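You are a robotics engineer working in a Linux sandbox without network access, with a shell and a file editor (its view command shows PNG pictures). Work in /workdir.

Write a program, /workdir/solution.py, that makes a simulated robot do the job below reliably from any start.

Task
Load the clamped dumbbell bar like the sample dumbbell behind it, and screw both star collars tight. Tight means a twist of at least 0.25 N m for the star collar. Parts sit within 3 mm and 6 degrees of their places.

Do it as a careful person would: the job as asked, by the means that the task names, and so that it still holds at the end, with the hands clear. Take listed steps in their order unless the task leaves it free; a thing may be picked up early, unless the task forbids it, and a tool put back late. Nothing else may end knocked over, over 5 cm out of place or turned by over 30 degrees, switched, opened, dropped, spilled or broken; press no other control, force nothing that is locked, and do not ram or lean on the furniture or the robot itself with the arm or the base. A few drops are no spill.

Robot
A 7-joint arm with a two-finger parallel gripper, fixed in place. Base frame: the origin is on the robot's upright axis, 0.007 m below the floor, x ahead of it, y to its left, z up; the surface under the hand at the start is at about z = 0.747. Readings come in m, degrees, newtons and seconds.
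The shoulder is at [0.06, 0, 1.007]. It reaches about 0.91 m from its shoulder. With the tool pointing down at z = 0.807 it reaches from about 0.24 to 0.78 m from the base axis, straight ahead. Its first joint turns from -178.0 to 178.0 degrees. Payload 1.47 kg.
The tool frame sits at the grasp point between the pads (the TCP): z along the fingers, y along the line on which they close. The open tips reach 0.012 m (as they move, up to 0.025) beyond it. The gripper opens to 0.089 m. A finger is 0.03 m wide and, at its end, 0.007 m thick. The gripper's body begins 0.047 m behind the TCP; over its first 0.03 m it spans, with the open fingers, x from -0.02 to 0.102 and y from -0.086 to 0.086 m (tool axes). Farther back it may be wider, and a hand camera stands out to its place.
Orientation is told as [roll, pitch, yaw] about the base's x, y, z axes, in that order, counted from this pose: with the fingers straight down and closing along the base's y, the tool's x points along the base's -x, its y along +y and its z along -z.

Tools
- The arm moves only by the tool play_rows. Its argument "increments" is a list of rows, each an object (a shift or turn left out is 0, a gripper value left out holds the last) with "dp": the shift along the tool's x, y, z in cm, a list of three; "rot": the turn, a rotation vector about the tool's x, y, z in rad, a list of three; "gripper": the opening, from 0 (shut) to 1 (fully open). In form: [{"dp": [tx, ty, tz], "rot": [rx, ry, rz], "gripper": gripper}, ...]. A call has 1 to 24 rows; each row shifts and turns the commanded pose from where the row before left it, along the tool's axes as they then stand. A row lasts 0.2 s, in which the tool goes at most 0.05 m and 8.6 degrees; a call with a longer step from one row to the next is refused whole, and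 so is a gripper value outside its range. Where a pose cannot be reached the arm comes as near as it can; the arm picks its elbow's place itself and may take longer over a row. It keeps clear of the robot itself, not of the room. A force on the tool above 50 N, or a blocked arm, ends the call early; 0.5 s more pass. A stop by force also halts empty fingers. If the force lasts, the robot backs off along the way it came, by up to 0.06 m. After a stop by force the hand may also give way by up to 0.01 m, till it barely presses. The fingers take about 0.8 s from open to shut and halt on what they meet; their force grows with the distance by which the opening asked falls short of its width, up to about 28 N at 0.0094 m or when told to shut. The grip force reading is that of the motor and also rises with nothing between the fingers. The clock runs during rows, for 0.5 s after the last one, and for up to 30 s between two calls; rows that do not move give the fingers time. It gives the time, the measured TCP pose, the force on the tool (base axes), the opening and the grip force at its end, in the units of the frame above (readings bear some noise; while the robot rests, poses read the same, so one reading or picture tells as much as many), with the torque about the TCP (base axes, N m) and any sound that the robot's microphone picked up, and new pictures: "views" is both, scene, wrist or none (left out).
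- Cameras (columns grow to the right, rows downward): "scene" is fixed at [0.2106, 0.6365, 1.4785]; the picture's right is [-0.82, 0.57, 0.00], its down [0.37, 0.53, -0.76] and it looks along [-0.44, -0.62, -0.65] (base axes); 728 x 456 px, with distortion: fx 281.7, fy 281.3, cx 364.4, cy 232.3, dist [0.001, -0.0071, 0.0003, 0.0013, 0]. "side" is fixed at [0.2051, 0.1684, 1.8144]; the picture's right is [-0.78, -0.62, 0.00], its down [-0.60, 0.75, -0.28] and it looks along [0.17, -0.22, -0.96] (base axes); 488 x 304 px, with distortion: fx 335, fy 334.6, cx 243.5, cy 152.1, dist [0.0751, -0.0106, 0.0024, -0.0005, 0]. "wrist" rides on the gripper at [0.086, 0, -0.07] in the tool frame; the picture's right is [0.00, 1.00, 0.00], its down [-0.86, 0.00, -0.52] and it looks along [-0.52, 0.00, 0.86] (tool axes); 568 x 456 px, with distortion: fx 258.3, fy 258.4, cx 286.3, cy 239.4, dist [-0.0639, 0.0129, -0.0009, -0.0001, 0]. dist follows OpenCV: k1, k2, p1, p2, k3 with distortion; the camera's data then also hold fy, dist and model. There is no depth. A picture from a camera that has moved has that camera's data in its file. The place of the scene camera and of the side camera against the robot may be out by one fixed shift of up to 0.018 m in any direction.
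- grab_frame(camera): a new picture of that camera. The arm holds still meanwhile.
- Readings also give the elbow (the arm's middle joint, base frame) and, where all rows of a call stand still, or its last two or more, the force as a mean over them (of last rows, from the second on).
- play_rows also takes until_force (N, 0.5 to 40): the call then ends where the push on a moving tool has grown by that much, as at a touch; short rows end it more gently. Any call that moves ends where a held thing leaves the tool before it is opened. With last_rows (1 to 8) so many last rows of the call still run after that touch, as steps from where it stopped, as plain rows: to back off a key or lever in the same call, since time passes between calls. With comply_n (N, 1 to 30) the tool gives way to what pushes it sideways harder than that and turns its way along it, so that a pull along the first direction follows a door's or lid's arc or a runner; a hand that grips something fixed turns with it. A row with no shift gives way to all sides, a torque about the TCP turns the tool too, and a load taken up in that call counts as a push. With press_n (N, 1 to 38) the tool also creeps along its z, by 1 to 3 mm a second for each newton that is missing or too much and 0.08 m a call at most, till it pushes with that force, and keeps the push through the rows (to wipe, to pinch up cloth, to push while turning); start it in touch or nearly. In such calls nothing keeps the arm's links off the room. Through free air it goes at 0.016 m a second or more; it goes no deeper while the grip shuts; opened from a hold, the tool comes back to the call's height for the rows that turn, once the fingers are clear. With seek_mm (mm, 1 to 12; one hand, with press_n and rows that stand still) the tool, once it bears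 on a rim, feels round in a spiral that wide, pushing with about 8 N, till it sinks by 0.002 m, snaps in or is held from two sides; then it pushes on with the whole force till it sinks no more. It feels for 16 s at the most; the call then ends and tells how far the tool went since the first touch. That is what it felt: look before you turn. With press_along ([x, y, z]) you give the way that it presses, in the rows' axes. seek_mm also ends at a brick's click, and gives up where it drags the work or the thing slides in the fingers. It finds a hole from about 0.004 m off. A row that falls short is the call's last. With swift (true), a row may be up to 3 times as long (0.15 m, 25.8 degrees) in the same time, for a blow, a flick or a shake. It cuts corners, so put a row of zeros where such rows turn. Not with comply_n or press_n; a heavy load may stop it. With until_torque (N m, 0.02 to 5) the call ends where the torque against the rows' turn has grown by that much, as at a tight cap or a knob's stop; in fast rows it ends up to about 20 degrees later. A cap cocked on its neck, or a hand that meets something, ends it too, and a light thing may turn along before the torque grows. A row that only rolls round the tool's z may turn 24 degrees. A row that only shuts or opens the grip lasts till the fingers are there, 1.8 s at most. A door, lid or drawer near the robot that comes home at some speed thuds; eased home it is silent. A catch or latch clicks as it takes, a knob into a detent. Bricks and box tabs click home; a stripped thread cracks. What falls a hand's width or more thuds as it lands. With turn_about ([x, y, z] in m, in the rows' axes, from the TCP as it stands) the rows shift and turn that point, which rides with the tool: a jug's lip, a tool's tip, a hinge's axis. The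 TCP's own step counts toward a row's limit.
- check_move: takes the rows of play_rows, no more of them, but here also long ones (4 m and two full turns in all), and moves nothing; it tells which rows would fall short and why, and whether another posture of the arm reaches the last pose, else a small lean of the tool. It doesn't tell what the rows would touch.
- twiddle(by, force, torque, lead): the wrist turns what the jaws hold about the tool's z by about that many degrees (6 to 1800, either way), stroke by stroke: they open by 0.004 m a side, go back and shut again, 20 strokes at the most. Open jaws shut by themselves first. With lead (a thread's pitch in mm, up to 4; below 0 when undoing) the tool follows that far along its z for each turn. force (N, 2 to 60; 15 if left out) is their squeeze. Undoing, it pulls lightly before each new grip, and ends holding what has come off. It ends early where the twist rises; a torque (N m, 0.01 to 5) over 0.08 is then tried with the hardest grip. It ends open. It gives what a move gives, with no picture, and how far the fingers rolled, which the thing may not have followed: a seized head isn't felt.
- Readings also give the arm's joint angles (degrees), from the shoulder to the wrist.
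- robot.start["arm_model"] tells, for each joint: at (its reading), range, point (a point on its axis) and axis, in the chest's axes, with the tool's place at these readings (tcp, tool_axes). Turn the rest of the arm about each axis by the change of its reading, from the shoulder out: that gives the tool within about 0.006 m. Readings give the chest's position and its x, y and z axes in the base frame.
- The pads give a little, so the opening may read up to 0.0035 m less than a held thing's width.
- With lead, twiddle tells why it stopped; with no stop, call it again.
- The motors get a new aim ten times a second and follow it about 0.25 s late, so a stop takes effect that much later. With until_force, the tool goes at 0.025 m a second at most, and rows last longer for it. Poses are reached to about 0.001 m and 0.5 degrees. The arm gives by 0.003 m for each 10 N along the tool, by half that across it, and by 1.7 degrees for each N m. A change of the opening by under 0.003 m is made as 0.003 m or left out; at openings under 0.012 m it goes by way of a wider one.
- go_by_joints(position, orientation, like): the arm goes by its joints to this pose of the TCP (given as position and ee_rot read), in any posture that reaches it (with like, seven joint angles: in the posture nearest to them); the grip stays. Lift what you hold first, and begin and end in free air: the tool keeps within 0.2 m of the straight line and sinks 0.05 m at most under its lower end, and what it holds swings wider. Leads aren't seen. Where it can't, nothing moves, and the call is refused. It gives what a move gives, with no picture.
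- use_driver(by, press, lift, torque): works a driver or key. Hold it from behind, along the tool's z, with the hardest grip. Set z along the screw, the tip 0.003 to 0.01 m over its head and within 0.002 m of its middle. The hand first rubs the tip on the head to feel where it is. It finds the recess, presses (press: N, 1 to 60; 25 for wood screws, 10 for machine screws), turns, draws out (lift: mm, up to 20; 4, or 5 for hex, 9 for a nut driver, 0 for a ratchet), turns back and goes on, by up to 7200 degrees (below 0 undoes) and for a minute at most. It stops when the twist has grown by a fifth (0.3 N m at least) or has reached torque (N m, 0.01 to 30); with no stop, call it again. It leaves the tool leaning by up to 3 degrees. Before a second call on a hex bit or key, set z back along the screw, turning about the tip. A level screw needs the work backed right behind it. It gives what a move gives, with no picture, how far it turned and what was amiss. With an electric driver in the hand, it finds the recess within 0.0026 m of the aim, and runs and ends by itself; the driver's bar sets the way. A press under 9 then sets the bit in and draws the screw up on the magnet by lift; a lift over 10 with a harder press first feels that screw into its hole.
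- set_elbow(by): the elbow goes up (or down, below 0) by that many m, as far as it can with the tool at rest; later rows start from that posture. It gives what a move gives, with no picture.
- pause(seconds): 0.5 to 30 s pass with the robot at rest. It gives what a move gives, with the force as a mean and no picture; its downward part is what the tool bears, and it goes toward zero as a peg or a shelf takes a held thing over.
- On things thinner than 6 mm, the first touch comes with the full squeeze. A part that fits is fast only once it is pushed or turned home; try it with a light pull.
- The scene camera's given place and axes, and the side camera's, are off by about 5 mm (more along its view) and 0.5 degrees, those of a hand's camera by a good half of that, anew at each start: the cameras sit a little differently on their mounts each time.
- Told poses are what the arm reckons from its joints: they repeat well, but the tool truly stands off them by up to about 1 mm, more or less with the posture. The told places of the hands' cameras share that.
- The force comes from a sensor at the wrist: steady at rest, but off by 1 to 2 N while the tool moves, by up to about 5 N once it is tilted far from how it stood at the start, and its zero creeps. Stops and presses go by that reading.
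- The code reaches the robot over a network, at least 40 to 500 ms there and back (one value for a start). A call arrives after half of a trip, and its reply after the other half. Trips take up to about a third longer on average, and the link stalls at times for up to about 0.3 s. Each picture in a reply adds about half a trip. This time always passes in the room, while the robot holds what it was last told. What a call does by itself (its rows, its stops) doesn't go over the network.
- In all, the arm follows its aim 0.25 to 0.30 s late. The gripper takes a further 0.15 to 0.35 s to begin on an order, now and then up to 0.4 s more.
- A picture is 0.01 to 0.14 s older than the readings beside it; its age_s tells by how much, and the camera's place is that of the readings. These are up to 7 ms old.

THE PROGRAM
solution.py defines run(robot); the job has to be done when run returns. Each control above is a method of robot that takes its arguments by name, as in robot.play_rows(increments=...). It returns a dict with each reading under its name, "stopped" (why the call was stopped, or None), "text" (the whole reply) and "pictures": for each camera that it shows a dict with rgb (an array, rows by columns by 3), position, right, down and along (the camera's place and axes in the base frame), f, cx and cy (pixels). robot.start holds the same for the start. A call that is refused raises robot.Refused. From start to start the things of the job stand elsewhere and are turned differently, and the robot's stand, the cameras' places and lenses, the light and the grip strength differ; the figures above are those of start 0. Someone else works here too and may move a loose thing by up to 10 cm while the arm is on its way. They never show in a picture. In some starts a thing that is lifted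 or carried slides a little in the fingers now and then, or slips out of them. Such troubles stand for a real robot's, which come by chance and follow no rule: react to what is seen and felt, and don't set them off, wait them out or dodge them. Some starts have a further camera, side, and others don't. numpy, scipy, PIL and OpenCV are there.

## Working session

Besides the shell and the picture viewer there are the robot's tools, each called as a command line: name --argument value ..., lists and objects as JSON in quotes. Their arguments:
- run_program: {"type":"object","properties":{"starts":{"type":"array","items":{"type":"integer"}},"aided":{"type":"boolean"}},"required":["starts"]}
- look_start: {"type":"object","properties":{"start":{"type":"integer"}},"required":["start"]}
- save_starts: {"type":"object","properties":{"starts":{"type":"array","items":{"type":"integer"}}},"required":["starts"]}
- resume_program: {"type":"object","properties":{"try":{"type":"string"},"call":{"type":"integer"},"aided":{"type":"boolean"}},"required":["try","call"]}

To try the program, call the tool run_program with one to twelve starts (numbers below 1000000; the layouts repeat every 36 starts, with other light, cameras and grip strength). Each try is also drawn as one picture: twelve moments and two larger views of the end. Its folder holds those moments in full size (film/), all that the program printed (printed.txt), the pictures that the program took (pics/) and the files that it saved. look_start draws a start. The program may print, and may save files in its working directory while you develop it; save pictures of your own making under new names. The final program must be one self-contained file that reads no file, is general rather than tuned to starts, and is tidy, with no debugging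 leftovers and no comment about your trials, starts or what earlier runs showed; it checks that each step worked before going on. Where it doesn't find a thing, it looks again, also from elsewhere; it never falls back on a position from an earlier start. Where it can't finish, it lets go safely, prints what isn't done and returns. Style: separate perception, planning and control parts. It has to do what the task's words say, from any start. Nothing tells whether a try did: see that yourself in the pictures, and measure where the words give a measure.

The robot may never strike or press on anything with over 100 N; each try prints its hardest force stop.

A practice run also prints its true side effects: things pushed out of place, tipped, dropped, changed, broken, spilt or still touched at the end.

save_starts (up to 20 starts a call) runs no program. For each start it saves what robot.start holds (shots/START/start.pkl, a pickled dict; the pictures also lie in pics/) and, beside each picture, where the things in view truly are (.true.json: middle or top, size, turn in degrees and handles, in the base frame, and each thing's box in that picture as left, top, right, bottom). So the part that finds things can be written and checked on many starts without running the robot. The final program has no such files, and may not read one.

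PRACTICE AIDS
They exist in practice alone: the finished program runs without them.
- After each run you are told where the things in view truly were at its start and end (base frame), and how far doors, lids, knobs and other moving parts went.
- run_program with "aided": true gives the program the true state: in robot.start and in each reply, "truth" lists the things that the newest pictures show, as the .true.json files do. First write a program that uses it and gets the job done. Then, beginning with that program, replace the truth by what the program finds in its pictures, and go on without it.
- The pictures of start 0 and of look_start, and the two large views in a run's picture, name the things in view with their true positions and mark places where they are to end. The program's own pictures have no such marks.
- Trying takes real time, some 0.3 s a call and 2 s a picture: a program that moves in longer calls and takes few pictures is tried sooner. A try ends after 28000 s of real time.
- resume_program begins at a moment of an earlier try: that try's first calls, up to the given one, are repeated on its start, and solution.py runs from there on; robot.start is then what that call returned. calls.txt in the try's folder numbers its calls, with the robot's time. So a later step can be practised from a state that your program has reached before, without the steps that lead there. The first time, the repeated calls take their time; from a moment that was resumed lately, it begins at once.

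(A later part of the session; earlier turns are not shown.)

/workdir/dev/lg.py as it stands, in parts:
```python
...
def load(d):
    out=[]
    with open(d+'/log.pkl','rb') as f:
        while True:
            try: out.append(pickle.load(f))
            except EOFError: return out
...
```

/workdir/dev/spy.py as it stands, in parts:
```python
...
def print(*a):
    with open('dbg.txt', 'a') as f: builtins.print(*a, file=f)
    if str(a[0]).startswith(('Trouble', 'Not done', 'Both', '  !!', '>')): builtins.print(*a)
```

```bash
cd /workdir && cat src/p_arm.py src/q_scout.py
```

```text
# ======================================================================================
# Control
# ======================================================================================

REST = [None] * 3


class Arm:
    """Moves the tool. Rows count from the commanded pose, which is tracked here as aim."""

    def __init__(self, robot, reach):
        self.robot, self.reach = robot, reach
        self.reading = robot.start
        self.aim, self.holding = self.pose, False

    @property
    def pose(self):
        axes = Rotation.from_euler("xyz", self.reading["ee_rot"], degrees=True).as_matrix() @ TOOL_AT_ZERO
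        return Pose(np.asarray(self.reading["position"], float), axes)

    @property
    def force(self):
        return np.asarray(self.reading.get("mean force", self.reading["wrist_force"]), float)

    @property
    def torque(self):
        return np.asarray(self.reading["torque"], float)

    @property
    def width(self):
        return self.reading["width"]

    def _row(self, step):
        if step is None:
            return {}
        if not isinstance(step, Pose):
            self.holding = False
            return {"gripper": float(np.clip(step / FULL_OPENING, 0, 1))}
        before, self.aim = self.aim, step
        return {"dp": (100 * before.local(step.position)).tolist(),
                "rot": Rotation.from_matrix(before.axes.T @ step.axes).as_rotvec().tolist()}

    def play(self, steps, **limits):
        """Run steps: a pose, an opening or None for a rest. Tells whether a stop ended them."""
        for first in range(0, len(steps), 24):
            rows = [self._row(step) for step in steps[first:first + 24]]
            self.reading = self.robot.play_rows(increments=rows, **limits)
            stop, fell_short = self.reading["stopped"] or "", "out of reach" in self.reading["text"]
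            if stop or fell_short:
                self.aim = self.pose
            if self.holding and ("left the tool" in stop or self.width < 0.003):
                self.holding = False
                raise Trouble("the part has slipped out of the fingers")
            if fell_short:
                raise Trouble("a pose is out of reach")
            if stop:
                return True
        return False

    def grasp(self, grip):
        self.play([0.0])
        if not grip.fits(self.width):
            raise Trouble(f"the fingers closed to {1000 * self.width:.0f} mm")
        self.holding = True

    def recentre(self, share=0.5):
        """At rest in free air the measured pose shows where the commanded one has crept to."""
        twist = Rotation.from_matrix(self.aim.axes.T @ self.pose.axes).as_rotvec()
        self.aim = Pose(self.aim.position + share * (self.pose.position - self.aim.position),
                        self.aim.axes @ Rotation.from_rotvec(share * twist).as_matrix())

    def jump(self, pose):
        """Go by the joints, into the posture that the plans count on."""
        angles = Rotation.from_matrix(pose.axes @ TOOL_AT_ZERO).as_euler("xyz", degrees=True)
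        joints = self.reach.joints(pose)
        if joints is None:
            raise Trouble("a pose is out of reach")
        self.reading = self.robot.go_by_joints(position=pose.position.tolist(), orientation=angles.tolist(),
                                               like=joints.tolist())
        self.aim = self.pose
        self.play(REST)

    def go(self, steps):
        if self.play(steps + REST):
            raise Trouble("the arm was stopped on its way: " + self.reading["stopped"])

    def move(self, pose):
        """Go straight."""
        self.go(line(self.aim, pose))

    def feel(self, pose, force, step=0.005):
        """Go straight and slowly. Tells whether the tool met this force on the way."""
        return self.play(line(self.aim, pose, step), until_force=force)

    def bear_down(self, force):
        """Sink onto what is just under the fingers till it bears this force."""
        self.play(REST)
        unloaded = self.force
        self.feel(self.aim.moved(-3 * STAND_OFF * UP), 4, 0.001)
        for _ in range(6):
            self.play([self.aim.moved(-0.002 * UP)] + REST)
            if (self.force - unloaded)[2] > force:
                return
        raise Trouble("there is nothing under the fingers")

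    def travel(self, pose, opening=None):
        """Go through the free air over the things, and straighten the arm's swivel where it has wandered."""
        self.go([opening] + self.reach.arc(self.aim, pose))
        if abs(self.reading["joint angles"][2]) > 12:
            with suppress(self.robot.Refused):
                self.jump(pose)
        self.recentre()


class Spanner:
    """Works the hand like a spanner on one collar. face is how far out the collar's inner face stands."""

    def __init__(self, arm, scene, side, stroke, face):
        self.arm, self.stroke, self.face = arm, stroke, face
        self.inward, self.bar_middle, self.seat = scene.inward(side), scene.on_bar(side, 0), scene.seat(side)
        self.free_torques = {}

    @property
    def lean(self):
        return np.degrees(Rotation.from_matrix(self.arm.aim.axes @ self.stroke.axes.T).as_rotvec() @ self.inward)

    @property
    def twist(self):
        return self.free_torque(self.lean) - self.arm.torque @ self.inward

    def free_torque(self, lean):
        """What the sensor shows at this lean when nothing resists."""
        return np.interp(lean, *zip(*sorted(self.free_torques.items())))

    def pose(self, lean):
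        middle = self.bar_middle - (self.face + COLLAR.thickness / 2) * self.inward
        return self.stroke.grip.pose(middle, turn(self.inward, lean) @ self.stroke.axes)

    def swing(self, lean, opening=COLLAR_OPENING):
        """Set the opening and go freely round the bar's axis to this lean."""
        leans = np.linspace(self.lean, lean, int(abs(lean - self.lean) / 7.5) + 2)
        self.arm.go([opening, None, *map(self.pose, leans[1:])])
        self.arm.recentre()
        self.free_torques[lean] = self.arm.torque @ self.inward

    def screw(self, degrees, pace, limit=None):
        """Turn on along the thread, pace degrees a row. Tells whether the twist grew by the limit."""
        lean, face, poses = self.lean, self.face, []
        for angle in np.linspace(0, degrees, int(np.ceil(degrees / pace)) + 1)[1:]:
            self.face = max(face - THREAD_PITCH * angle / 360, self.seat)
            poses.append(self.pose(lean + angle))
        if limit is None:
            return self.arm.play(poses + [None, None])
        drift = max(self.free_torque(lean) - self.free_torque(lean + degrees), 0) * min(24 / len(poses), 1)
        stopped = self.arm.play(poses, until_torque=limit + drift)
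        self.face = max(face - THREAD_PITCH * (self.lean - lean) / 360, self.seat)
        return stopped or self.twist > limit

    def full_stroke(self):
        """Take hold anew and turn; slowly when the seat is near. Tells whether the collar resisted."""
        self.swing(self.stroke.first)
        self.arm.grasp(self.stroke.grip)
        pace, limit = (5, 0.45) if self.face - self.seat > 0.002 else (1.25, 0.3)
        return self.screw(self.stroke.last - self.stroke.first, pace, limit)

    def nip_up(self):
        """Turn on in small steps. Tells whether the collar has stood the full twist three times."""
        firm = 0
        for _ in range(16):
            self.screw(0.5, 0.5)
            print("    twist %.2f w=%.1f" % (self.twist, 1000 * self.arm.width))  #dbg
            firm += self.twist > TIGHT
            if firm == 3:
                return True
        return False

    def catch_thread(self):
        """Turn the collar into the thread and try it with a pull, which takes it off the bar if it has not caught."""
        for _ in range(3):
            if self.lean < self.stroke.last - 4:
                self.screw(self.stroke.last - self.lean, 4, 0.5)
        relaxed = self.arm.aim
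        self.arm.play([None])
        caught = self.arm.feel(relaxed.moved(-0.013 * self.inward), 8, 0.001)
        print("  pull", caught, np.round(1000 * (self.arm.pose.position - relaxed.position) @ self.inward, 1))  #dbg
        if caught:
            self.arm.play([relaxed, None])
        return caught


class Scout:
    """Takes the wrist camera round and works out where the things stand."""
    SWEEP = range(-120, 121, 30)
    # Distance, turn from the bearing, and tilt.
    CLAMP_VIEWS = ((0.28, 80, 35), (0.25, 80, 0), (0.24, 0, 15), (0.25, -80, 0), (0.28, -80, 35))
    YAWS = np.arange(0, 180, 3)

    def __init__(self, robot, arm, reach):
        self.robot, self.arm, self.reach = robot, arm, reach
        self.calibration = Calibration()

    def view(self):
        return View(self.robot.grab_frame(camera="wrist")["pictures"]["wrist"], self.arm.width, self.calibration)

    def _view_of(self, target, distance, camera_yaw, tilt, lean_axis=None):
        self.arm.travel(self.reach.viewpoint(target, distance, camera_yaw, tilt, lean_axis), FULL_OPENING)
        return self.view()

    def _views_round(self, target, stations):
        bearing = self.reach.bearing(target)
        return [self._view_of(target, distance, bearing + swing, tilt) for distance, swing, tilt in stations]

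    def _view_across(self, place, point, distance, tilt):
        """A picture in which the thing's length runs from left to right."""
        target = place.world(point)
        yaw = place.yaw + 90 * np.sign(place.axes[:, 1] @ self.reach.outward(target))
        return self._view_of(target, distance, yaw, tilt, heading(yaw - 90))

    def _view_over(self, place, distance):
        return self._view_across(place, (0, 0, 0.02), distance, 15)

    def _overview(self, bearing):
        """A picture of the table toward this bearing, and the best match of the clamp in it."""
        axes = turn(heading(bearing - 90), 33) @ upright(bearing)
        pose = Pose(self.reach.shoulder + 0.46 * heading(bearing), axes).at_height(ROUGH_TABLE_Z + 0.44)
        try:
            self.arm.jump(pose)
        except self.robot.Refused:
            self.arm.travel(pose)
        view = self.view()
        middle = pose.moved(0.08 * heading(bearing)).at_height(ROUGH_TABLE_Z).position
        self.calibration.table_colour = table_colour(view, middle)
        view.sort_colours()
        (score, place), = Search([view], middle, 0.3, 0.005).best(clamp_pattern, self.YAWS[::2])
        print("overview %d %.2f" % (bearing, score))  #dbg
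        return view, score, place

    def _find_clamp(self):
        own = self.reach.bearing(self.arm.aim.position)
        for bearing in sorted(self.SWEEP, key=lambda bearing: abs(bearing - 0.7 * own)):
            view, score, place = self._overview(bearing)
            if score > 0.3 and abs(self.reach.bearing(place.origin) - bearing) > 5:
                view, score, place = self._overview(self.reach.bearing(place.origin))
            if score < 0.36:
                continue
            self.calibration.mount = np.zeros(6)
            views = [view, *self._views_round(place.origin + 0.06 * UP, self.CLAMP_VIEWS)]
            (_, place), = Search(views, place.origin, 0.03, 0.003).best(clamp_pattern, self.YAWS)
            clamp = Clamp(place)
            if fit(views, [clamp], calibrate=True)[0] > GOOD_FIT:
                return clamp, views
        raise Trouble("the clamp with the bar is not to be seen")

    def _read_holder(self, place):
        view, holder = self._view_over(place, 0.29), Holder(place)
        for _ in range(2):
            holder.parts = read_slots([view], holder.place)
            fit([view], [holder])
        holder.frames = list(holder.parts)
        print("holder", [p and p.name for p in holder.parts])  #dbg
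        return holder, view

    def _read_sample(self, place):
        """Both ends' loads; an end is looked at again till two readings agree."""
        sample, readings, views = Sample(place), {-1: [], 1: []}, []
        for distance, side in product((0.27, 0.24, 0.31), (-1, 1)):
            views.append(self._view_across(sample.place, (side * 0.095, 0, RED.radius), distance, CAMERA_PITCH))
            load = read_load(views[-1], sample.place, side)
            print("load", side, load and [p.name for p in load])  #dbg
            if load:
                readings[side].append(load)
                sample.loads[side] = max(readings[side], key=(readings[-1] + readings[1]).count) + [COLLAR]
                fit(views, [sample])
            if all((readings[-1] + readings[1]).count(load[:-1]) > 1 for load in sample.loads.values()):
                return sample, views
        raise Trouble("the sample's plates can't be made out")

    def survey(self):
        self.arm.play([FULL_OPENING])
        clamp, views = self._find_clamp()
        search = Search(views, clamp.place.origin, 0.4, 0.004)
        (_, place), = search.best(sample_pattern, self.YAWS)
        sample, sample_views = self._read_sample(place)
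        holders, holder_views = zip(*(self._read_holder(place) for _, place in search.best(holder_pattern, self.YAWS, 2)))
        scene = Scene(clamp, sample, list(holders))
        shares = fit([*views, *sample_views, *holder_views], scene.things, calibrate=True)
        print("survey", np.round(shares, 2))  #dbg
        if min(shares) < 0.75:
            raise Trouble("the holders and the sample can't be made out")
        return scene

    def find_again(self, scene, thing):
        """Search round a loose thing's last place, from one side after another."""
        last, views = thing.place, []
        for distance, swing in ((0.33, 0), (0.38, 50), (0.38, -50)):
            views.append(self._view_over(Place(last.origin, last.yaw + swing), distance))
            found = Search(views, last.origin, 0.13, 0.004).best(thing.pattern, last.yaw + np.arange(-60, 61, 3), 3, 0.02)
            for place in [last] + [place for _, place in found]:
                thing.place = place
                share, = fit(views, [thing], scene.besides(thing))
                print("  again", type(thing).__name__, "%.2f" % share, np.round(1000 * last.local(thing.place.origin), 1), round(thing.place.yaw - last.yaw, 1))  #dbg
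                if share > 0.75:
                    return
        thing.place = last
        raise Trouble("a thing is not to be found again")

    def survey_again(self, scene):
        for thing in scene.loose:
            self.find_again(scene, thing)

    def rim_offset(self, grip):
        return rim_offset(self.view(), self.arm.pose, grip.part, grip.middle)

    def confirm(self, scene, thing):
        """Refine the thing's place from where the hand is."""
        before = thing.place  #dbg
        share, = fit([self.view()], [thing], scene.besides(thing))
        print("  confirm %.2f" % share, np.round(1000 * before.local(thing.place.origin), 1), round(thing.place.yaw - before.yaw, 1))  #dbg
        if share < GOOD_FIT:
            raise Trouble("a thing is no longer where it was")
```

```bash
cd /workdir && cat src/r_job.py src/y_run.py
```

```text
class Job:
    """The steps of the job. Each begins and ends with the empty hand over the things."""
    TRIES = 4

    def __init__(self, robot):
        self.reach = Reach(robot.start)
        self.arm = Arm(robot, self.reach)
        self.scout = Scout(robot, self.arm, self.reach)
        self.scene = self.planner = None
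        # Of the part that is on its way: where it was last, how it was taken, and whether it is on the bar.
        self.last_place, self.taken, self.hung = None, None, False

    def run(self):
        self.scene = self.attempt("finding the things", self.scout.survey)
        self.planner = Planner(self.reach, self.scene)
        sides = self.planner.sides()
        for side in sides:
            for part in self.scene.sample.loads[side]:
                self.attempt(f"putting on a {part.name} part", self.put_on, side, part)
        for side in reversed(sides):
            self.attempt("tightening a collar", self.tighten, side)

    def attempt(self, name, step, *arguments):
        for number in range(self.TRIES):
            print("== t=%.0f call %d" % (self.arm.reading["time_s"], self.arm.robot.calls), name, arguments[:1])  #dbg
            self.arm.robot.checkpoint(self)  #dbg
            try:
                if number and self.scene:
                    self.scout.survey_again(self.scene)
                return step(*arguments)
            except (Trouble, self.arm.robot.Refused) as trouble:
                print(f"Trouble in {name}: {trouble}.")
                self.withdraw()
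        raise Trouble(name)

    def withdraw(self):
        """Put back what the hand holds, and get it clear."""
        if self.arm.holding and self.taken and not self.hung:
            grip, pose = self.taken
            with suppress(Trouble):
                if not self.arm.feel(self.planner.hover(self.arm.aim, grip.part), 12):
                    self.arm.travel(self.planner.hover(pose, grip.part))
                    self.arm.feel(pose, 5, 0.003)
        if self.taken:
            self.last_place, self.taken = self.arm.pose.position, None
        if self.scene:
            with suppress(Trouble):
                self.let_go(self.arm.width + 0.006)

    def let_go(self, opening):
        self.arm.play([opening])
        self.arm.move(self.planner.hover(self.arm.aim))

    def come_over(self, pose, opening):
        self.arm.travel(self.planner.hover(pose), opening)

    def come_down(self, pose):
        if self.arm.feel(pose, 6):
            raise Trouble("the hand met something on its way down")

    def along_bar(self, side, point):
        return side * self.scene.clamp.place.local(point)[0]

    def roll_sample(self, sample, shift):
        pose = self.planner.on_sample(shift)
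        self.come_over(pose, 0.0)
        self.come_down(pose)
        self.arm.bear_down(9)
        print("  on sample", self.arm.force, self.arm.pose.position - pose.position)  #dbg
        self.arm.feel(self.arm.aim.moved(2 * shift), 20, 0.002)
        self.arm.play(REST)
        print("  rolled", self.arm.force, self.arm.pose.position - pose.position)  #dbg
        self.arm.play(line(self.arm.aim, self.arm.aim.moved(0.014 * UP), 0.002))
        self.let_go(0.0)

    def slide_holder(self, holder, shift):
        pose, opening = self.planner.frame_hold(holder)
        self.come_over(pose, opening)
        self.come_down(pose)
        self.arm.play([None, 0.0])
        for _ in range(2):
            lag = (pose.position + shift - self.arm.pose.position) * (1, 1, 0)
            if self.arm.feel(self.arm.aim.moved(lag), 28, 0.002):
                raise Trouble("a holder does not slide")
            print("  slid w=%.1f" % (1000 * self.arm.width), self.arm.force, self.arm.pose.position - pose.position)  #dbg
        self.arm.play([pose.moved(shift), None])
        self.let_go(opening)

    def make_room(self, grip, side):
        """Move what is in the part's way, as little as will do. Returns where to take the part from."""
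        for _ in range(self.TRIES):
            source = self.planner.source(grip, side)
            hindrance = self.planner.hindrance(grip, side, source)
            if not hindrance:
                return source
            thing, shift = hindrance
            print("  room", type(thing).__name__, shift)  #dbg
            self.scout.find_again(self.scene, thing)
            (self.roll_sample if thing is self.scene.sample else self.slide_holder)(thing, shift)
            self.scout.find_again(self.scene, thing)
        raise Trouble("things stay in the way")

    def find_in_holder(self, grip, side):
        """The pose for taking a part out of its slot, after a last look from right above."""
        holder, slot, _, pose = self.make_room(grip, side)
        self.come_over(pose, grip.opening)
        before = holder.place
        self.scout.confirm(self.scene, holder)
        pose = grip.pose(holder.middle(slot), turn(UP, holder.place.yaw - before.yaw) @ pose.axes)
        holder.parts[slot] = None
        return pose

    def take(self, grip, side):
        """Grasp a part in its slot, or wherever an earlier try has left it. Returns the grip on it."""
        if self.last_place is None:
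            pose = self.find_in_holder(grip, side)
        else:
            grip, pose = self.planner.rescue(self.scout.find_stray(self.scene, grip.part, self.last_place), side)
        self.last_place = pose.world(grip.middle)
        self.come_over(pose, grip.opening)
        self.come_down(pose)
        self.arm.play([None])
        self.arm.grasp(grip)
        self.taken = grip, pose
        return grip

    def on_bar(self, side, grip, axes, face):
        """The pose that holds the part on the bar's axis with its inner face this far out."""
        return grip.pose(self.scene.on_bar(side, face + grip.part.thickness / 2), axes)

    def carry_to_tip(self, side, grip, axes):
        way_up = line(self.arm.aim, self.planner.hover(self.arm.aim, grip.part), 0.006)
        self.arm.go(way_up[:5] + line(way_up[4], way_up[-1]))
        print("  took w=%.1f" % (1000 * self.arm.width), self.arm.force)  #dbg
        pose = self.on_bar(side, grip, axes, BAR_TIP + STAND_OFF)
        self.arm.travel(self.planner.hover(pose, grip.part))
        self.come_down(pose)
        self.arm.play(REST)
        self.arm.recentre(1)

    def ease_on(self, side, grip, axes, goal):
        """Push the part on gently, giving way where the bar leads it. Tells how far out its inner face ends."""
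        face = BAR_TIP + 0.003
        self.arm.play([self.on_bar(side, grip, axes, face), None])
        for _ in range(10):
            way = [face]
            while way[-1] > goal:
                way.append(max(way[-1] - (0.001 if way[-1] > THREAD_START - 0.003 else 0.003), goal))
            try:
                stopped = self.arm.play([self.on_bar(side, grip, axes, step) for step in way],
                                        until_force=3 + grip.part.weight)
            finally:
                face = self.along_bar(side, self.arm.pose.world(grip.middle)) - grip.part.thickness / 2
                self.hung = face < BAR_TIP - 0.002
            print("  reached %.1f of %.1f" % (1000 * face, 1000 * goal), np.round(1000 * grip.middle, 1), np.round(self.arm.force @ self.scene.clamp.place.axes, 1))  #dbg
            if not stopped or not self.hung or not goal + 0.001 < face < way[0] - 0.0003:
                break
            grip.middle = self.arm.pose.local(self.scene.on_bar(side, face + grip.part.thickness / 2))
        return face

    def slip_on(self, side, grip, goal, enough):
        """Feel round for the hole till the part's inner face gets in far enough. Tells how far out it ends."""
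        axes = self.arm.aim.axes
        for grip.middle in grip.guesses():
            face = self.ease_on(side, grip, axes, goal)
            if face < enough:
                return face
            self.arm.play([self.on_bar(side, grip, axes, BAR_TIP + 0.003), None])
            self.hung = False
        raise Trouble("the part does not go onto the bar")

    def hang_plate(self, side, plate):
        grip = self.take(*square_grips(plate), side)
        if grip.by_faces:
            at_first, _ = self.scout.rim_offset(grip)
        self.carry_to_tip(side, grip, self.planner.offer(grip, side))
        if grip.by_faces:
            by_now, spoke = self.scout.rim_offset(grip)
            print("  held %.2f %.2f" % (1000 * at_first, 1000 * by_now))  #dbg
            at_first = at_first if abs(at_first) < 0.002 else 0.0
            grip.middle = grip.middle + np.clip((by_now - at_first) / spoke[2], 0, 0.015) * Z
        self.slip_on(side, grip, self.scene.stack_face(side) + FINGER_ROOM, BAR_TIP - 0.013)
        self.let_go(grip.width + 0.006)

    def start_collar(self, side):
        grip = self.take(self.planner.stroke(side, square_grips(COLLAR)).grip, side)
        stroke = self.planner.stroke(side, [grip])
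        self.carry_to_tip(side, grip, turn(self.scene.inward(side), stroke.rest) @ stroke.axes)
        for _ in range(self.TRIES):
            spanner = Spanner(self.arm, self.scene, side, stroke, BAR_TIP + STAND_OFF)
            spanner.swing(stroke.last, None)
            spanner.swing(stroke.first, None)
            spanner.face = self.slip_on(side, grip, THREAD_START - 0.005, THREAD_START + 0.003) - 0.001
            self.hung = spanner.catch_thread()
            if self.hung:
                spanner.swing(stroke.rest)
                return self.let_go(COLLAR_OPENING)
        raise Trouble("the thread does not catch")

    def touch_stack(self, side, force):
        """Push along the bar from beyond its tip. Tells how far out the outermost part's outer face stands."""
        start, inward = THREAD_START + COLLAR.thickness + STAND_OFF, self.scene.inward(side)
        pose = self.planner.straddle(side, start)
        self.come_over(pose, STRADDLE_OPENING)
        self.come_down(pose)
        self.arm.play([None])
        self.arm.feel(pose.moved((start - self.scene.stack_face(side) + 0.012) * inward), force, 0.0025)
        face = self.along_bar(side, self.arm.pose.position) - FINGER_HALF_WIDTH
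        self.arm.play(line(self.arm.aim, self.arm.aim.moved(-STAND_OFF * inward)) + [None])
        self.arm.move(self.planner.hover(self.arm.aim))
        return face

    def put_on(self, side, part):
        """Put a plate on and push it home, or start a collar on its thread."""
        if not self.hung:
            self.start_collar(side) if part is COLLAR else self.hang_plate(side, part)
        self.last_place, self.taken = self.scene.on_bar(side, BAR_TIP), None
        short = self.touch_stack(side, 5 if part is COLLAR else 10) - part.thickness - self.scene.stack_face(side)
        print("  short %.1f" % (1000 * short))  #dbg
        self.hung = short > -0.004
        if not self.hung:
            raise Trouble("the part is not on the bar")
        if short > 0.0025 and part is not COLLAR:
            raise Trouble(f"the plate stops {1000 * short:.0f} mm short of its place")
        self.scene.clamp.loads[side].append(part)
        self.last_place, self.hung = None, False

    def tighten(self, side):
        stroke = self.planner.stroke(side, square_grips(COLLAR))
        spanner = Spanner(self.arm, self.scene, side, stroke, self.touch_stack(side, 5) - COLLAR.thickness)
        turns = 1.2 * (spanner.face - spanner.seat) / THREAD_PITCH + 0.5
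        self.come_over(spanner.pose(stroke.rest), COLLAR_OPENING)
        self.come_down(spanner.pose(stroke.rest))
        spanner.swing(stroke.last)
        tight = False
        for _ in range(int(360 * turns / (stroke.last - stroke.first))):
            tight = spanner.full_stroke() and spanner.nip_up()
            print("  stroke w=%.1f lean %.0f left %.1f twist %.2f" % (1000 * self.arm.width, spanner.lean, 1000 * (spanner.face - spanner.seat), spanner.twist), np.round(self.arm.force @ self.scene.clamp.place.axes, 1), self.arm.reading["joint angles"][2])  #dbg
            if tight:
                break
        spanner.swing(stroke.rest)
        self.let_go(COLLAR_OPENING)
        if not tight:
            raise Trouble("the collar is not tight yet")
        short = self.touch_stack(side, 5) - self.scene.stack_face(side)
        print("  short %.1f" % (1000 * short))  #dbg
        if abs(short) > 0.003:
            raise Trouble(f"the collar binds {1000 * short:.0f} mm off its place")


def run(robot):
    robot = Spy(robot)  #dbg
    try:
        Job(robot).run()
        print("Both ends are loaded like the sample and both collars are tight.")
    except Trouble as step:
        print(f"Not done: the job stopped at {step}.")
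```

```bash
cd /workdir && for f in build.sh py spy.py resume.py st.py ed.py show.py lg.py t7.py; do echo "--- $f"; cat dev/$f; done; ls runs | tail -30; nproc
```

```text
--- build.sh
cd /workdir; cat src/[a-y]_*.py > dev/sol.py; cat dev/sol.py dev/spy.py > solution.py
--- py
#!/bin/sh
PYTHONPATH=/workdir/dev:$PYTHONPATH exec python "$@"
--- spy.py


import pickle
np.set_printoptions(suppress=True, linewidth=200, precision=4)
def state_of(job):
    sc = job.scene
    nm = lambda ps: [p and p.name for p in ps]
    pl = lambda t: (t.place.origin.tolist(), float(t.place.yaw))
    return dict(aim=(job.arm.aim.position.tolist(), job.arm.aim.axes.tolist()), mount=job.scout.calibration.mount.tolist(), colour=job.scout.calibration.table_colour.tolist(),
                scene=sc and dict(clamp=(pl(sc.clamp), {s: nm(l) for s, l in sc.clamp.loads.items()}), sample=(pl(sc.sample), {s: nm(l) for s, l in sc.sample.loads.items()}),
                                  holders=[(pl(h), nm(h.parts), nm(h.frames)) for h in sc.holders]))
class Spy:
    def __init__(s, robot):
        s.robot, s.start, s.Refused, s.calls, s.last, s.truth = robot, robot.start, robot.Refused, 0, robot.start, {}
        s.log = open('log.pkl', 'wb'); s.put('start', {}, robot.start)
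    def put(s, name, k, r):
        pickle.dump((s.calls, name, k, {a: b for a, b in r.items() if a != 'pictures'}), s.log); s.log.flush()
    def checkpoint(s, job):
        s.put('state', {}, state_of(job))
    def __getattr__(s, name):
        def call(**k):
            s.calls += 1
            r = getattr(s.robot, name)(**k); s.put(name, k, r)
            if name == 'grab_frame':
                d = dict(r['pictures'][k['camera']]); d['width'] = s.last['width']
                d['tool'] = (np.array(s.last['position']), Rotation.from_euler('xyz', s.last['ee_rot'], degrees=True).as_matrix() @ TOOL_AT_ZERO)
                pickle.dump(d, open('v%03d.pkl' % s.calls, 'wb'))
            else:
                s.last = r
                if r['stopped'] and not ('until_force' in k or 'until_torque' in k) or 'left' in str(r['stopped']) or any('sound' in x or 'heard' in x for x in r):
                    print('  !! call', s.calls, 't', r['time_s'], r['stopped'], {x: r[x] for x in r if 'sound' in x or 'heard' in x})
            return r
        return call
import builtins
def print(*a):
    with open('dbg.txt', 'a') as f: builtins.print(*a, file=f)
    if str(a[0]).startswith(('Trouble', 'Not done', 'Both', '  !!', '>')): builtins.print(*a)
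--- resume.py
"""usage: resume.py rundir call 'python code using job'"""
import sys,subprocess; sys.path.insert(0,'dev')
from lg import load
subprocess.run(['sh','dev/build.sh'])
L=load(sys.argv[1]); n=int(sys.argv[2])
st=[r for c,name,k,r in L if name=='state' and c<=n][-1]
first={k:L[0][3][k] for k in ('arm_model','chest position')}
code='\n'.join('        '+l for l in sys.argv[3].split('\n'))
open('solution.py','a').write(f'''
def run(robot):
    st={st!r}
    robot.start.update({first!r})
    robot=Spy(robot); robot.calls={n}
    job=Job(robot); N={{p.name:p for p in (*PLATES,COLLAR)}}; N[None]=None
    job.scout.calibration.mount=np.array(st['mount']); job.scout.calibration.table_colour=np.array(st['colour'])
    pl=lambda p: Place(np.array(p[0]),p[1]); ld=lambda d: {{s:[N[n] for n in l] for s,l in d.items()}}
    s=st['scene']
    job.scene=Scene(Clamp(pl(s['clamp'][0]),ld(s['clamp'][1])),Sample(pl(s['sample'][0]),ld(s['sample'][1])),[Holder(pl(p),[N[n] for n in l],[N[n] for n in (f[0] if f else l)]) for p,l,*f in s['holders']])
    job.planner=Planner(job.reach,job.scene); arm,scout,scene,planner,reach=job.arm,job.scout,job.scene,job.planner,job.reach
    if 1:
{code}
''')
--- st.py
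import sys; sys.path.insert(0,'dev')
from lg import load; from sol import *
np.set_printoptions(suppress=True,linewidth=200,precision=3)
N={p.name:p for p in (*PLATES,COLLAR)}; N[None]=None
def state(run,n=10**6):
    L=load(run); st=[r for c,name,k,r in L if name=='state' and c<=n][-1]
    pl=lambda p: Place(np.array(p[0]),p[1]); ld=lambda d: {s:[N[n] for n in l] for s,l in d.items()}
    s=st['scene']
    sc=Scene(Clamp(pl(s['clamp'][0]),ld(s['clamp'][1])),Sample(pl(s['sample'][0]),ld(s['sample'][1])),[Holder(pl(p),[N[n] for n in l],[N[n] for n in (f[0] if f else l)]) for p,l,*f in s['holders']])
    return Reach(L[0][3]),sc,Calibration(np.array(st['mount']),np.array(st['colour']))
def view(run,n,cal):
    import pickle
    d=pickle.load(open('%s/v%03d.pkl'%(run,n),'rb')); v=View(d,d['width'],cal); v.tool=Pose(*d['tool']); return v
--- ed.py
def sub(p,a,b):
    p='/workdir/src/'+p+'.py'; s=open(p).read(); assert s.count(a)==1,(p,a,s.count(a)); open(p,'w').write(s.replace(a,b))
def between(p,a,b,new):
    p='/workdir/src/'+p+'.py'; s=open(p).read(); i=s.index(a); j=s.index(b,i) if b else len(s); open(p,'w').write(s[:i]+new+s[j:])
--- show.py
import sys,pickle,cv2,numpy as np
out=sys.argv[1]; sc=float(sys.argv[2]); cols=int(sys.argv[3]); ims=[]
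for f in sys.argv[4:]:
    crop=None; key=None
    if ':' in f: f,c=f.split(':'); crop=list(map(int,c.split(',')))
    label='/'.join(f.split('/')[-2:])
    if '@' in f: f,key=f.split('@')
    if f.endswith('pkl'):
        d=pickle.load(open(f,'rb')); d=d['shots'][key] if key else d; im=d['rgb'][:,:,::-1]
    else: im=cv2.imread(f)
    if crop: im=im[crop[1]:crop[3],crop[0]:crop[2]]
    im=cv2.resize(im,None,fx=sc,fy=sc,interpolation=cv2.INTER_CUBIC if sc>1 else cv2.INTER_AREA)
    cv2.putText(im,label,(3,14),0,0.45,(0,255,255),1)
    ims.append(im)
h=max(i.shape[0] for i in ims); w=max(i.shape[1] for i in ims)
ims=[cv2.copyMakeBorder(i,0,h-i.shape[0],0,w-i.shape[1],0) for i in ims]
while len(ims)%cols: ims.append(np.zeros_like(ims[0]))
cv2.imwrite(out,np.vstack([np.hstack(ims[i:i+cols]) for i in range(0,len(ims),cols)]))
--- lg.py
import sys,pickle,numpy as np
def load(d):
    out=[]
    with open(d+'/log.pkl','rb') as f:
        while True:
            try: out.append(pickle.load(f))
            except EOFError: return out
if __name__=='__main__':
    a,b=map(int,sys.argv[2:4])
    for n,name,k,r in load(sys.argv[1]):
        if a<=n<=b and name!='state':
            if 'time_s' not in r: print(n,name); continue
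            kk={x:(len(y) if x=='increments' else y) for x,y in k.items() if x not in('position','orientation','like')}
            extra=[l for l in r.get('text','').split('\n') if l.split(':')[0] not in ('time_s','position','ee_rot','wrist_force','torque','width','finger_force','joint angles','elbow','chest position','chest axes','mean force',"joints allow a turn about the tool's z of")]
            print(n,name[:4],list(kk.values()),'t',r['time_s'],r['position'],'F',r['wrist_force'],'w',r['width'],(r['joint angles'],r['elbow'][2]) if 'j' in sys.argv[4:] else '',r['torque'] if 't' in sys.argv[4:] else '',[e[:200] for e in extra] or '')
--- t7.py
import sys,pickle,time; sys.path.insert(0,'dev')
import sol; from sol import *
L=pickle.load(open('dev/layouts.pkl','rb')); N={p.name:p for p in (*PLATES,COLLAR)}; N[None]=None
FULL=[RED,RED,BLUE,BLUE,YELLOW,COLLAR]
if len(sys.argv)>2: FULL=[{p.name[0]:p for p in (*PLATES,COLLAR)}[c] for c in sys.argv[2]]
last=[0]; fb=sol.first_or_best
def spy(o,r):
    x=fb(o,r); last[0]=x[0]; return x
sol.first_or_best=spy
def tl(ax,r=None):
    r=last[0] if r is None else r
    return '%d'%round(np.degrees(np.arccos(min(1,-ax[2,2]))))+('(%.1f)'%r if r<0.5 else '')
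for i in eval(sys.argv[1]):
    l=L[i]; t0=time.time()
    reach=Reach(pickle.load(open(f'shots/{i}/start.pkl','rb')))
    sc=Scene(Clamp(Place(*l['clamp'])),Sample(Place(*l['sample']),{-1:FULL,1:FULL}),[Holder(Place(o,y),[N[n] for n in ps],[N[n] for n in ps]) for o,y,ps in l['holders']])
    P=Planner(reach,sc); out=[]
    try:
      for side in P.sides():
        out.append('|')
        for part in FULL:
            if part is COLLAR: st=P.stroke(side); g=st.grip
            else: g=Grip(part,np.array([0,0,part.reach]))
            for k in range(4):
                src=P.source(g,side); r=P.hindrance(g,side,src)
                if not r: break
                pose=P.on_sample(r[1]) if r[0] is sc.sample else P.frame_hold(r[0])[0]; out.append('SHIFT %s%d %d h%s'%(type(r[0]).__name__,[t is r[0] for t in sc.loose].index(True),1000*np.linalg.norm(r[1]),tl(pose.axes))); r[0].place=Place(r[0].place.origin+r[1],r[0].place.yaw)
            a=tl(src.pose.axes,src.rating); src.holder.parts[src.slot]=None
            if part is COLLAR:
                out.append('C%s %s %d..%d@%d'%(a,'in' if g.middle[0]>0 else 'out',st.first,st.last,st.rest)); sc.clamp.loads[side]+=[COLLAR,COLLAR]; continue
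            b=tl(P.offer(g,side)); sc.clamp.loads[side].append(part); c=tl(P.straddle(side,sc.stack_face(side)+0.026).axes)
            if (a,b,c)!=('0','0','0'): out.append(f'{part.name[0]}{a}'+(f'/{b}/{c}' if b+c!='00' else ''))
    except Trouble as e: out.append('!!! '+str(e))
    print(i,' '.join(out),'%.0fs'%(time.time()-t0),flush=True)
010_start44
010_start48
010_start56
011_start23
012_start23
012_start42
012_start44
012_start53
013_start53
014_start39
014_start42
014_start44
014_start53
015_start44
016_start44
017_start44
018_start42
019_start72
019_start73
019_start74
019_start75
019_start76
019_start77
019_start78
019_start79
019_start80
019_start81
019_start82
019_start84
020_start73
2
```

```bash
cd /workdir && ls runs/019_start80/*.pkl | head -30; python dev/show.py tmp/a.png 1 3 runs/019_start80/v021.pkl runs/019_start72/v021.pkl runs/019_start74/v021.pkl runs/019_start77/v021.pkl runs/019_start81/v021.pkl runs/019_start82/v021.pkl 2>&1 | tail -1; ls runs/019_start7[247]/*.pkl | tr '\n' ' ' | sed 's/runs.019_start//g' | cut -c1-900
```

```text
runs/019_start80/log.pkl
runs/019_start80/v004.pkl
runs/019_start80/v008.pkl
runs/019_start80/v010.pkl
runs/019_start80/v014.pkl
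runs/019_start80/v016.pkl
runs/019_start80/v020.pkl
runs/019_start80/v024.pkl
runs/019_start80/v026.pkl
runs/019_start80/v030.pkl
runs/019_start80/v034.pkl
runs/019_start80/v036.pkl
runs/019_start80/v049.pkl
runs/019_start80/v053.pkl
runs/019_start80/v057.pkl
runs/019_start80/v062.pkl
runs/019_start80/v084.pkl
runs/019_start80/v088.pkl
runs/019_start80/v092.pkl
runs/019_start80/v097.pkl
runs/019_start80/v119.pkl
runs/019_start80/v123.pkl
runs/019_start80/v127.pkl
runs/019_start80/v132.pkl
FileNotFoundError: [Errno 2] No such file or directory: 'runs/019_start80/v021.pkl'
72/log.pkl 72/v004.pkl 72/v007.pkl 72/v010.pkl 72/v014.pkl 72/v016.pkl 72/v018.pkl 72/v022.pkl 72/v026.pkl 72/v028.pkl 72/v030.pkl 72/v032.pkl 72/v036.pkl 72/v039.pkl 72/v043.pkl 72/v054.pkl 72/v068.pkl 72/v080.pkl 72/v094.pkl 72/v105.pkl 72/v119.pkl 72/v131.pkl 72/v145.pkl 72/v157.pkl 72/v172.pkl 72/v197.pkl 72/v208.pkl 72/v222.pkl 72/v233.pkl 72/v247.pkl 72/v258.pkl 72/v272.pkl 72/v281.pkl 72/v295.pkl 72/v306.pkl 72/v320.pkl 74/log.pkl 74/v004.pkl 74/v007.pkl 74/v011.pkl 74/v013.pkl 74/v015.pkl 74/v017.pkl 74/v019.pkl 74/v021.pkl 74/v023.pkl 74/v025.pkl 74/v029.pkl 74/v033.pkl 74/v035.pkl 74/v045.pkl 74/v059.pkl 74/v071.pkl 74/v087.pkl 74/v099.pkl 74/v115.pkl 74/v125.pkl 74/v139.pkl 74/v151.pkl 74/v167.pkl 74/v197.pkl 74/v199.pkl 74/v203.pkl 74/v207.pkl 74/v239.pkl 74/v250.pkl 74/v266.pkl 74/v276.pkl 74/v290.pkl 74/v302.pkl 74/v316.pkl 74/v325.pkl 74/v339.pkl 74/v351.pkl 74/v366.pkl 77
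```

```bash
cd /workdir && python dev/show.py tmp/a.png 1 2 runs/019_start80/v030.pkl runs/019_start72/v036.pkl runs/019_start74/v029.pkl runs/019_start80/v053.pkl
```

```text
(no output)
```

View /workdir/tmp/a.png

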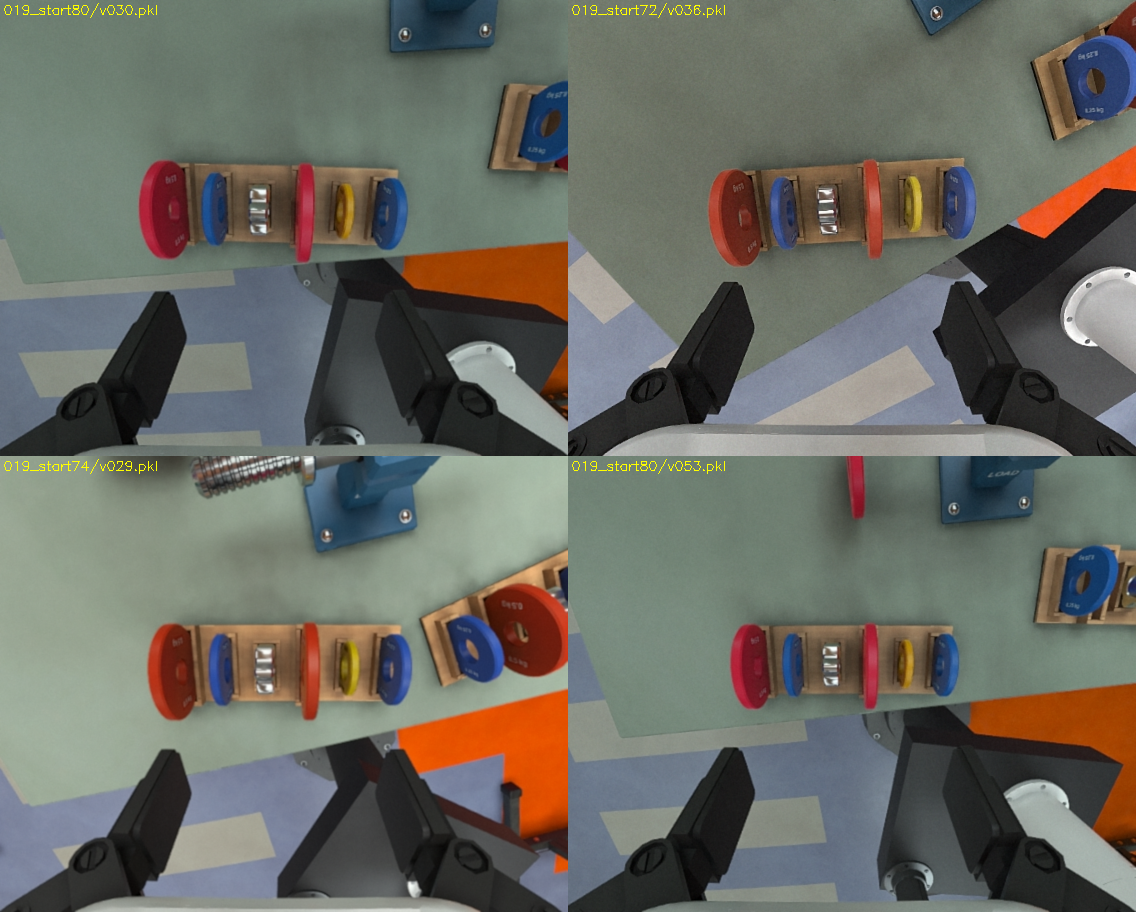

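```bash
cd /workdir && python dev/lg.py runs/019_start80 33 47 | cut -c1-170; python dev/resume.py runs/019_start80 47 '
def look(name, p):
    p=p.copy(); p[2]=scene.clamp.place.origin[2]+0.01
    vs=scout._views_round(p, ((0.35,0,18),(0.28,75,-8),(0.28,0,0),(0.28,-75,-8)))
    print(">", name, robot.calls, p)
def drop(part, side, off, height, tilt):
    job.last_place=None
    grip=square_grips(part)[0]
    src=planner.source(grip, side); src.holder.parts[src.slot]=None
    job.come_over(src.pose, grip.opening); arm.go(line(arm.aim,src.pose,0.015)); arm.grasp(grip); arm.holding=False
    arm.play(line(arm.aim, planner.hover(arm.aim, part), 0.015))
    m=scene.clamp.place.world(off)+height*UP
    pose=grip.pose(m, attitudes(scene.inward(side), grip.axis, [0])[0])
    if reach.ease(pose)<0: pose=grip.pose(m, attitudes(scene.inward(side), grip.axis, [0])[1])
    pose=pose.swung(m, np.cross(UP, scene.inward(side)), tilt)
    arm.travel(planner.hover(pose, part)); arm.play(line(arm.aim,pose,0.015)+REST)
    arm.play([FULL_OPENING]+REST); arm.move(planner.hover(arm.aim))
    look(part.name, m)
arm.play([FULL_OPENING])
look("red", np.array([0.47,0.341,0.78]))
drop(COLLAR, -1, (-0.16,0,0), 0.09, 12)
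drop(BLUE, -1, (-0.23,0.03,0), 0.09, 15)
drop(COLLAR, 1, (0.24,0,0), 0.04, 0)
drop(YELLOW, -1, (-0.16,0.02,0), 0.09, 15)
'
```

```text
33 play [3] t 55.7 [0.3922, -0.046, 0.9502] F [-0.2, -0.3, 0.1] w 0.0887   
34 grab_frame
35 play [6] t 62.4 [0.4026, 0.0249, 0.9169] F [0.3, 0.0, 0.0] w 0.0209   
36 grab_frame
37 play [4] t 64.4 [0.4026, 0.0249, 0.9169] F [0.3, -0.1, -0.1] w 0.0209   
38 play [17, 6] t 68.5 [0.403, 0.0248, 0.8341] F [0.2, -0.1, -0.1] w 0.0209   
39 play [2] t 70.0 [0.403, 0.0249, 0.8343] F [0.2, 0.0, 0.0] w 0.0108   
40 play [6] t 72.0 [0.4028, 0.0246, 0.8645] F [0.1, 0.1, -5.1] w 0.0108   
41 play [8] t 74.3 [0.4029, 0.0247, 0.986] F [0.0, -0.2, -4.8] w 0.0108   
42 play [14] t 77.9 [0.468, 0.3415, 0.9851] F [0.1, -0.2, -4.9] w 0.0108   
43 go_b [] t 79.5 [0.4699, 0.3414, 0.9853] F [-0.2, -0.4, -4.9] w 0.0108   
44 play [3] t 80.8 [0.47, 0.3414, 0.9852] F [-0.1, -0.2, -4.9] w 0.0108   
45 play [23, 6] t 85.7 [0.4693, 0.3411, 0.8805] F [-0.1, 0.1, 0.2] w 0.0   ['stopped in row 22: the held thing left the tool; the commanded pose is now the measured one']
46 play [1] t 87.0 [0.4694, 0.3412, 0.8804] F [-0.1, 0.1, 0.1] w 0.0059   
47 play [5] t 88.8 [0.469, 0.3409, 0.9182] F [0.2, -0.2, 0.4] w 0.0059   
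```

resume_program --try "019_start80" --call 47 --aided true

```text
start 80: the program ran to its end; ended at 310 s after 95 calls; force stops 0; side effects: none; picture: runs/021_start80/film.png
truly, at the start (base frame, m): red weight plate middle [0.271, 0.298, 0.788], turned 7.0 degrees; red weight plate middle [0.254, 0.428, 0.788], turned 7.0 degrees; blue weight plate middle [0.282, 0.21, 0.777], turned 7.0 degrees; blue weight plate middle [0.259, 0.385, 0.777], turned 7.0 degrees; yellow weight plate middle [0.276, 0.254, 0.769], turned 7.0 degrees; red weight plate middle [0.403, 0.025, 0.788], turned 8.0 degrees; red weight plate middle [0.421, -0.106, 0.788], turned 8.0 degrees; blue weight plate middle [0.397, 0.069, 0.777], turned 8.0 degrees; blue weight plate middle [0.415, -0.062, 0.777], turned 8.0 degrees; yellow weight plate middle [0.426, -0.15, 0.769], turned 8.0 degrees; star collar middle [0.265, 0.341, 0.768], turned -82.0 degrees; star collar middle [0.409, -0.019, 0.768], turned -81.0 degrees; slotted plate holder middle [0.268, 0.319, 0.745], turned -83.0 degrees
truly, at the end (base frame, m): 
> red 56 [0.47   0.341  0.7432]
> collar 74 [0.5446 0.0352 0.7432]
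> blue 100 [ 0.5321 -0.0399  0.7432]
> collar 122 [0.4493 0.4237 0.7432]
> yellow 142 [0.5252 0.0304 0.7432]
```

```bash
cd /workdir && ls runs/021_start80/v*.pkl | tr '\n' ' ' | sed 's/runs.021_start80.//g'; python dev/show.py tmp/a.png 1 4 $(for f in runs/021_start80/v*.pkl; do echo $f:134,90,434,310; done); dev/py -c "
from lg import load
for n,name,k,r in load('runs/021_start80'):
    if name=='grab_frame' and n in(56,74,100,122,142):
        print(n,[(t.get('name','')[:6],t.get('middle'),t.get('size')) for t in r['truth'] if 'holder' not in t.get('name','') and t['middle'][0]>0.44])
"
```

```text
v050.pkl v052.pkl v054.pkl v056.pkl v068.pkl v070.pkl v072.pkl v074.pkl v092.pkl v094.pkl v096.pkl v100.pkl v114.pkl v116.pkl v118.pkl v122.pkl v134.pkl v136.pkl v138.pkl v142.pkl Traceback (most recent call last):
  File "<string>", line 5, in <module>
    print(n,[(t.get('name','')[:6],t.get('middle'),t.get('size')) for t in r['truth'] if 'holder' not in t.get('name','') and t['middle'][0]>0.44])
                                                                                                                              ~^^^^^^^^^^
KeyError: 'middle'
```

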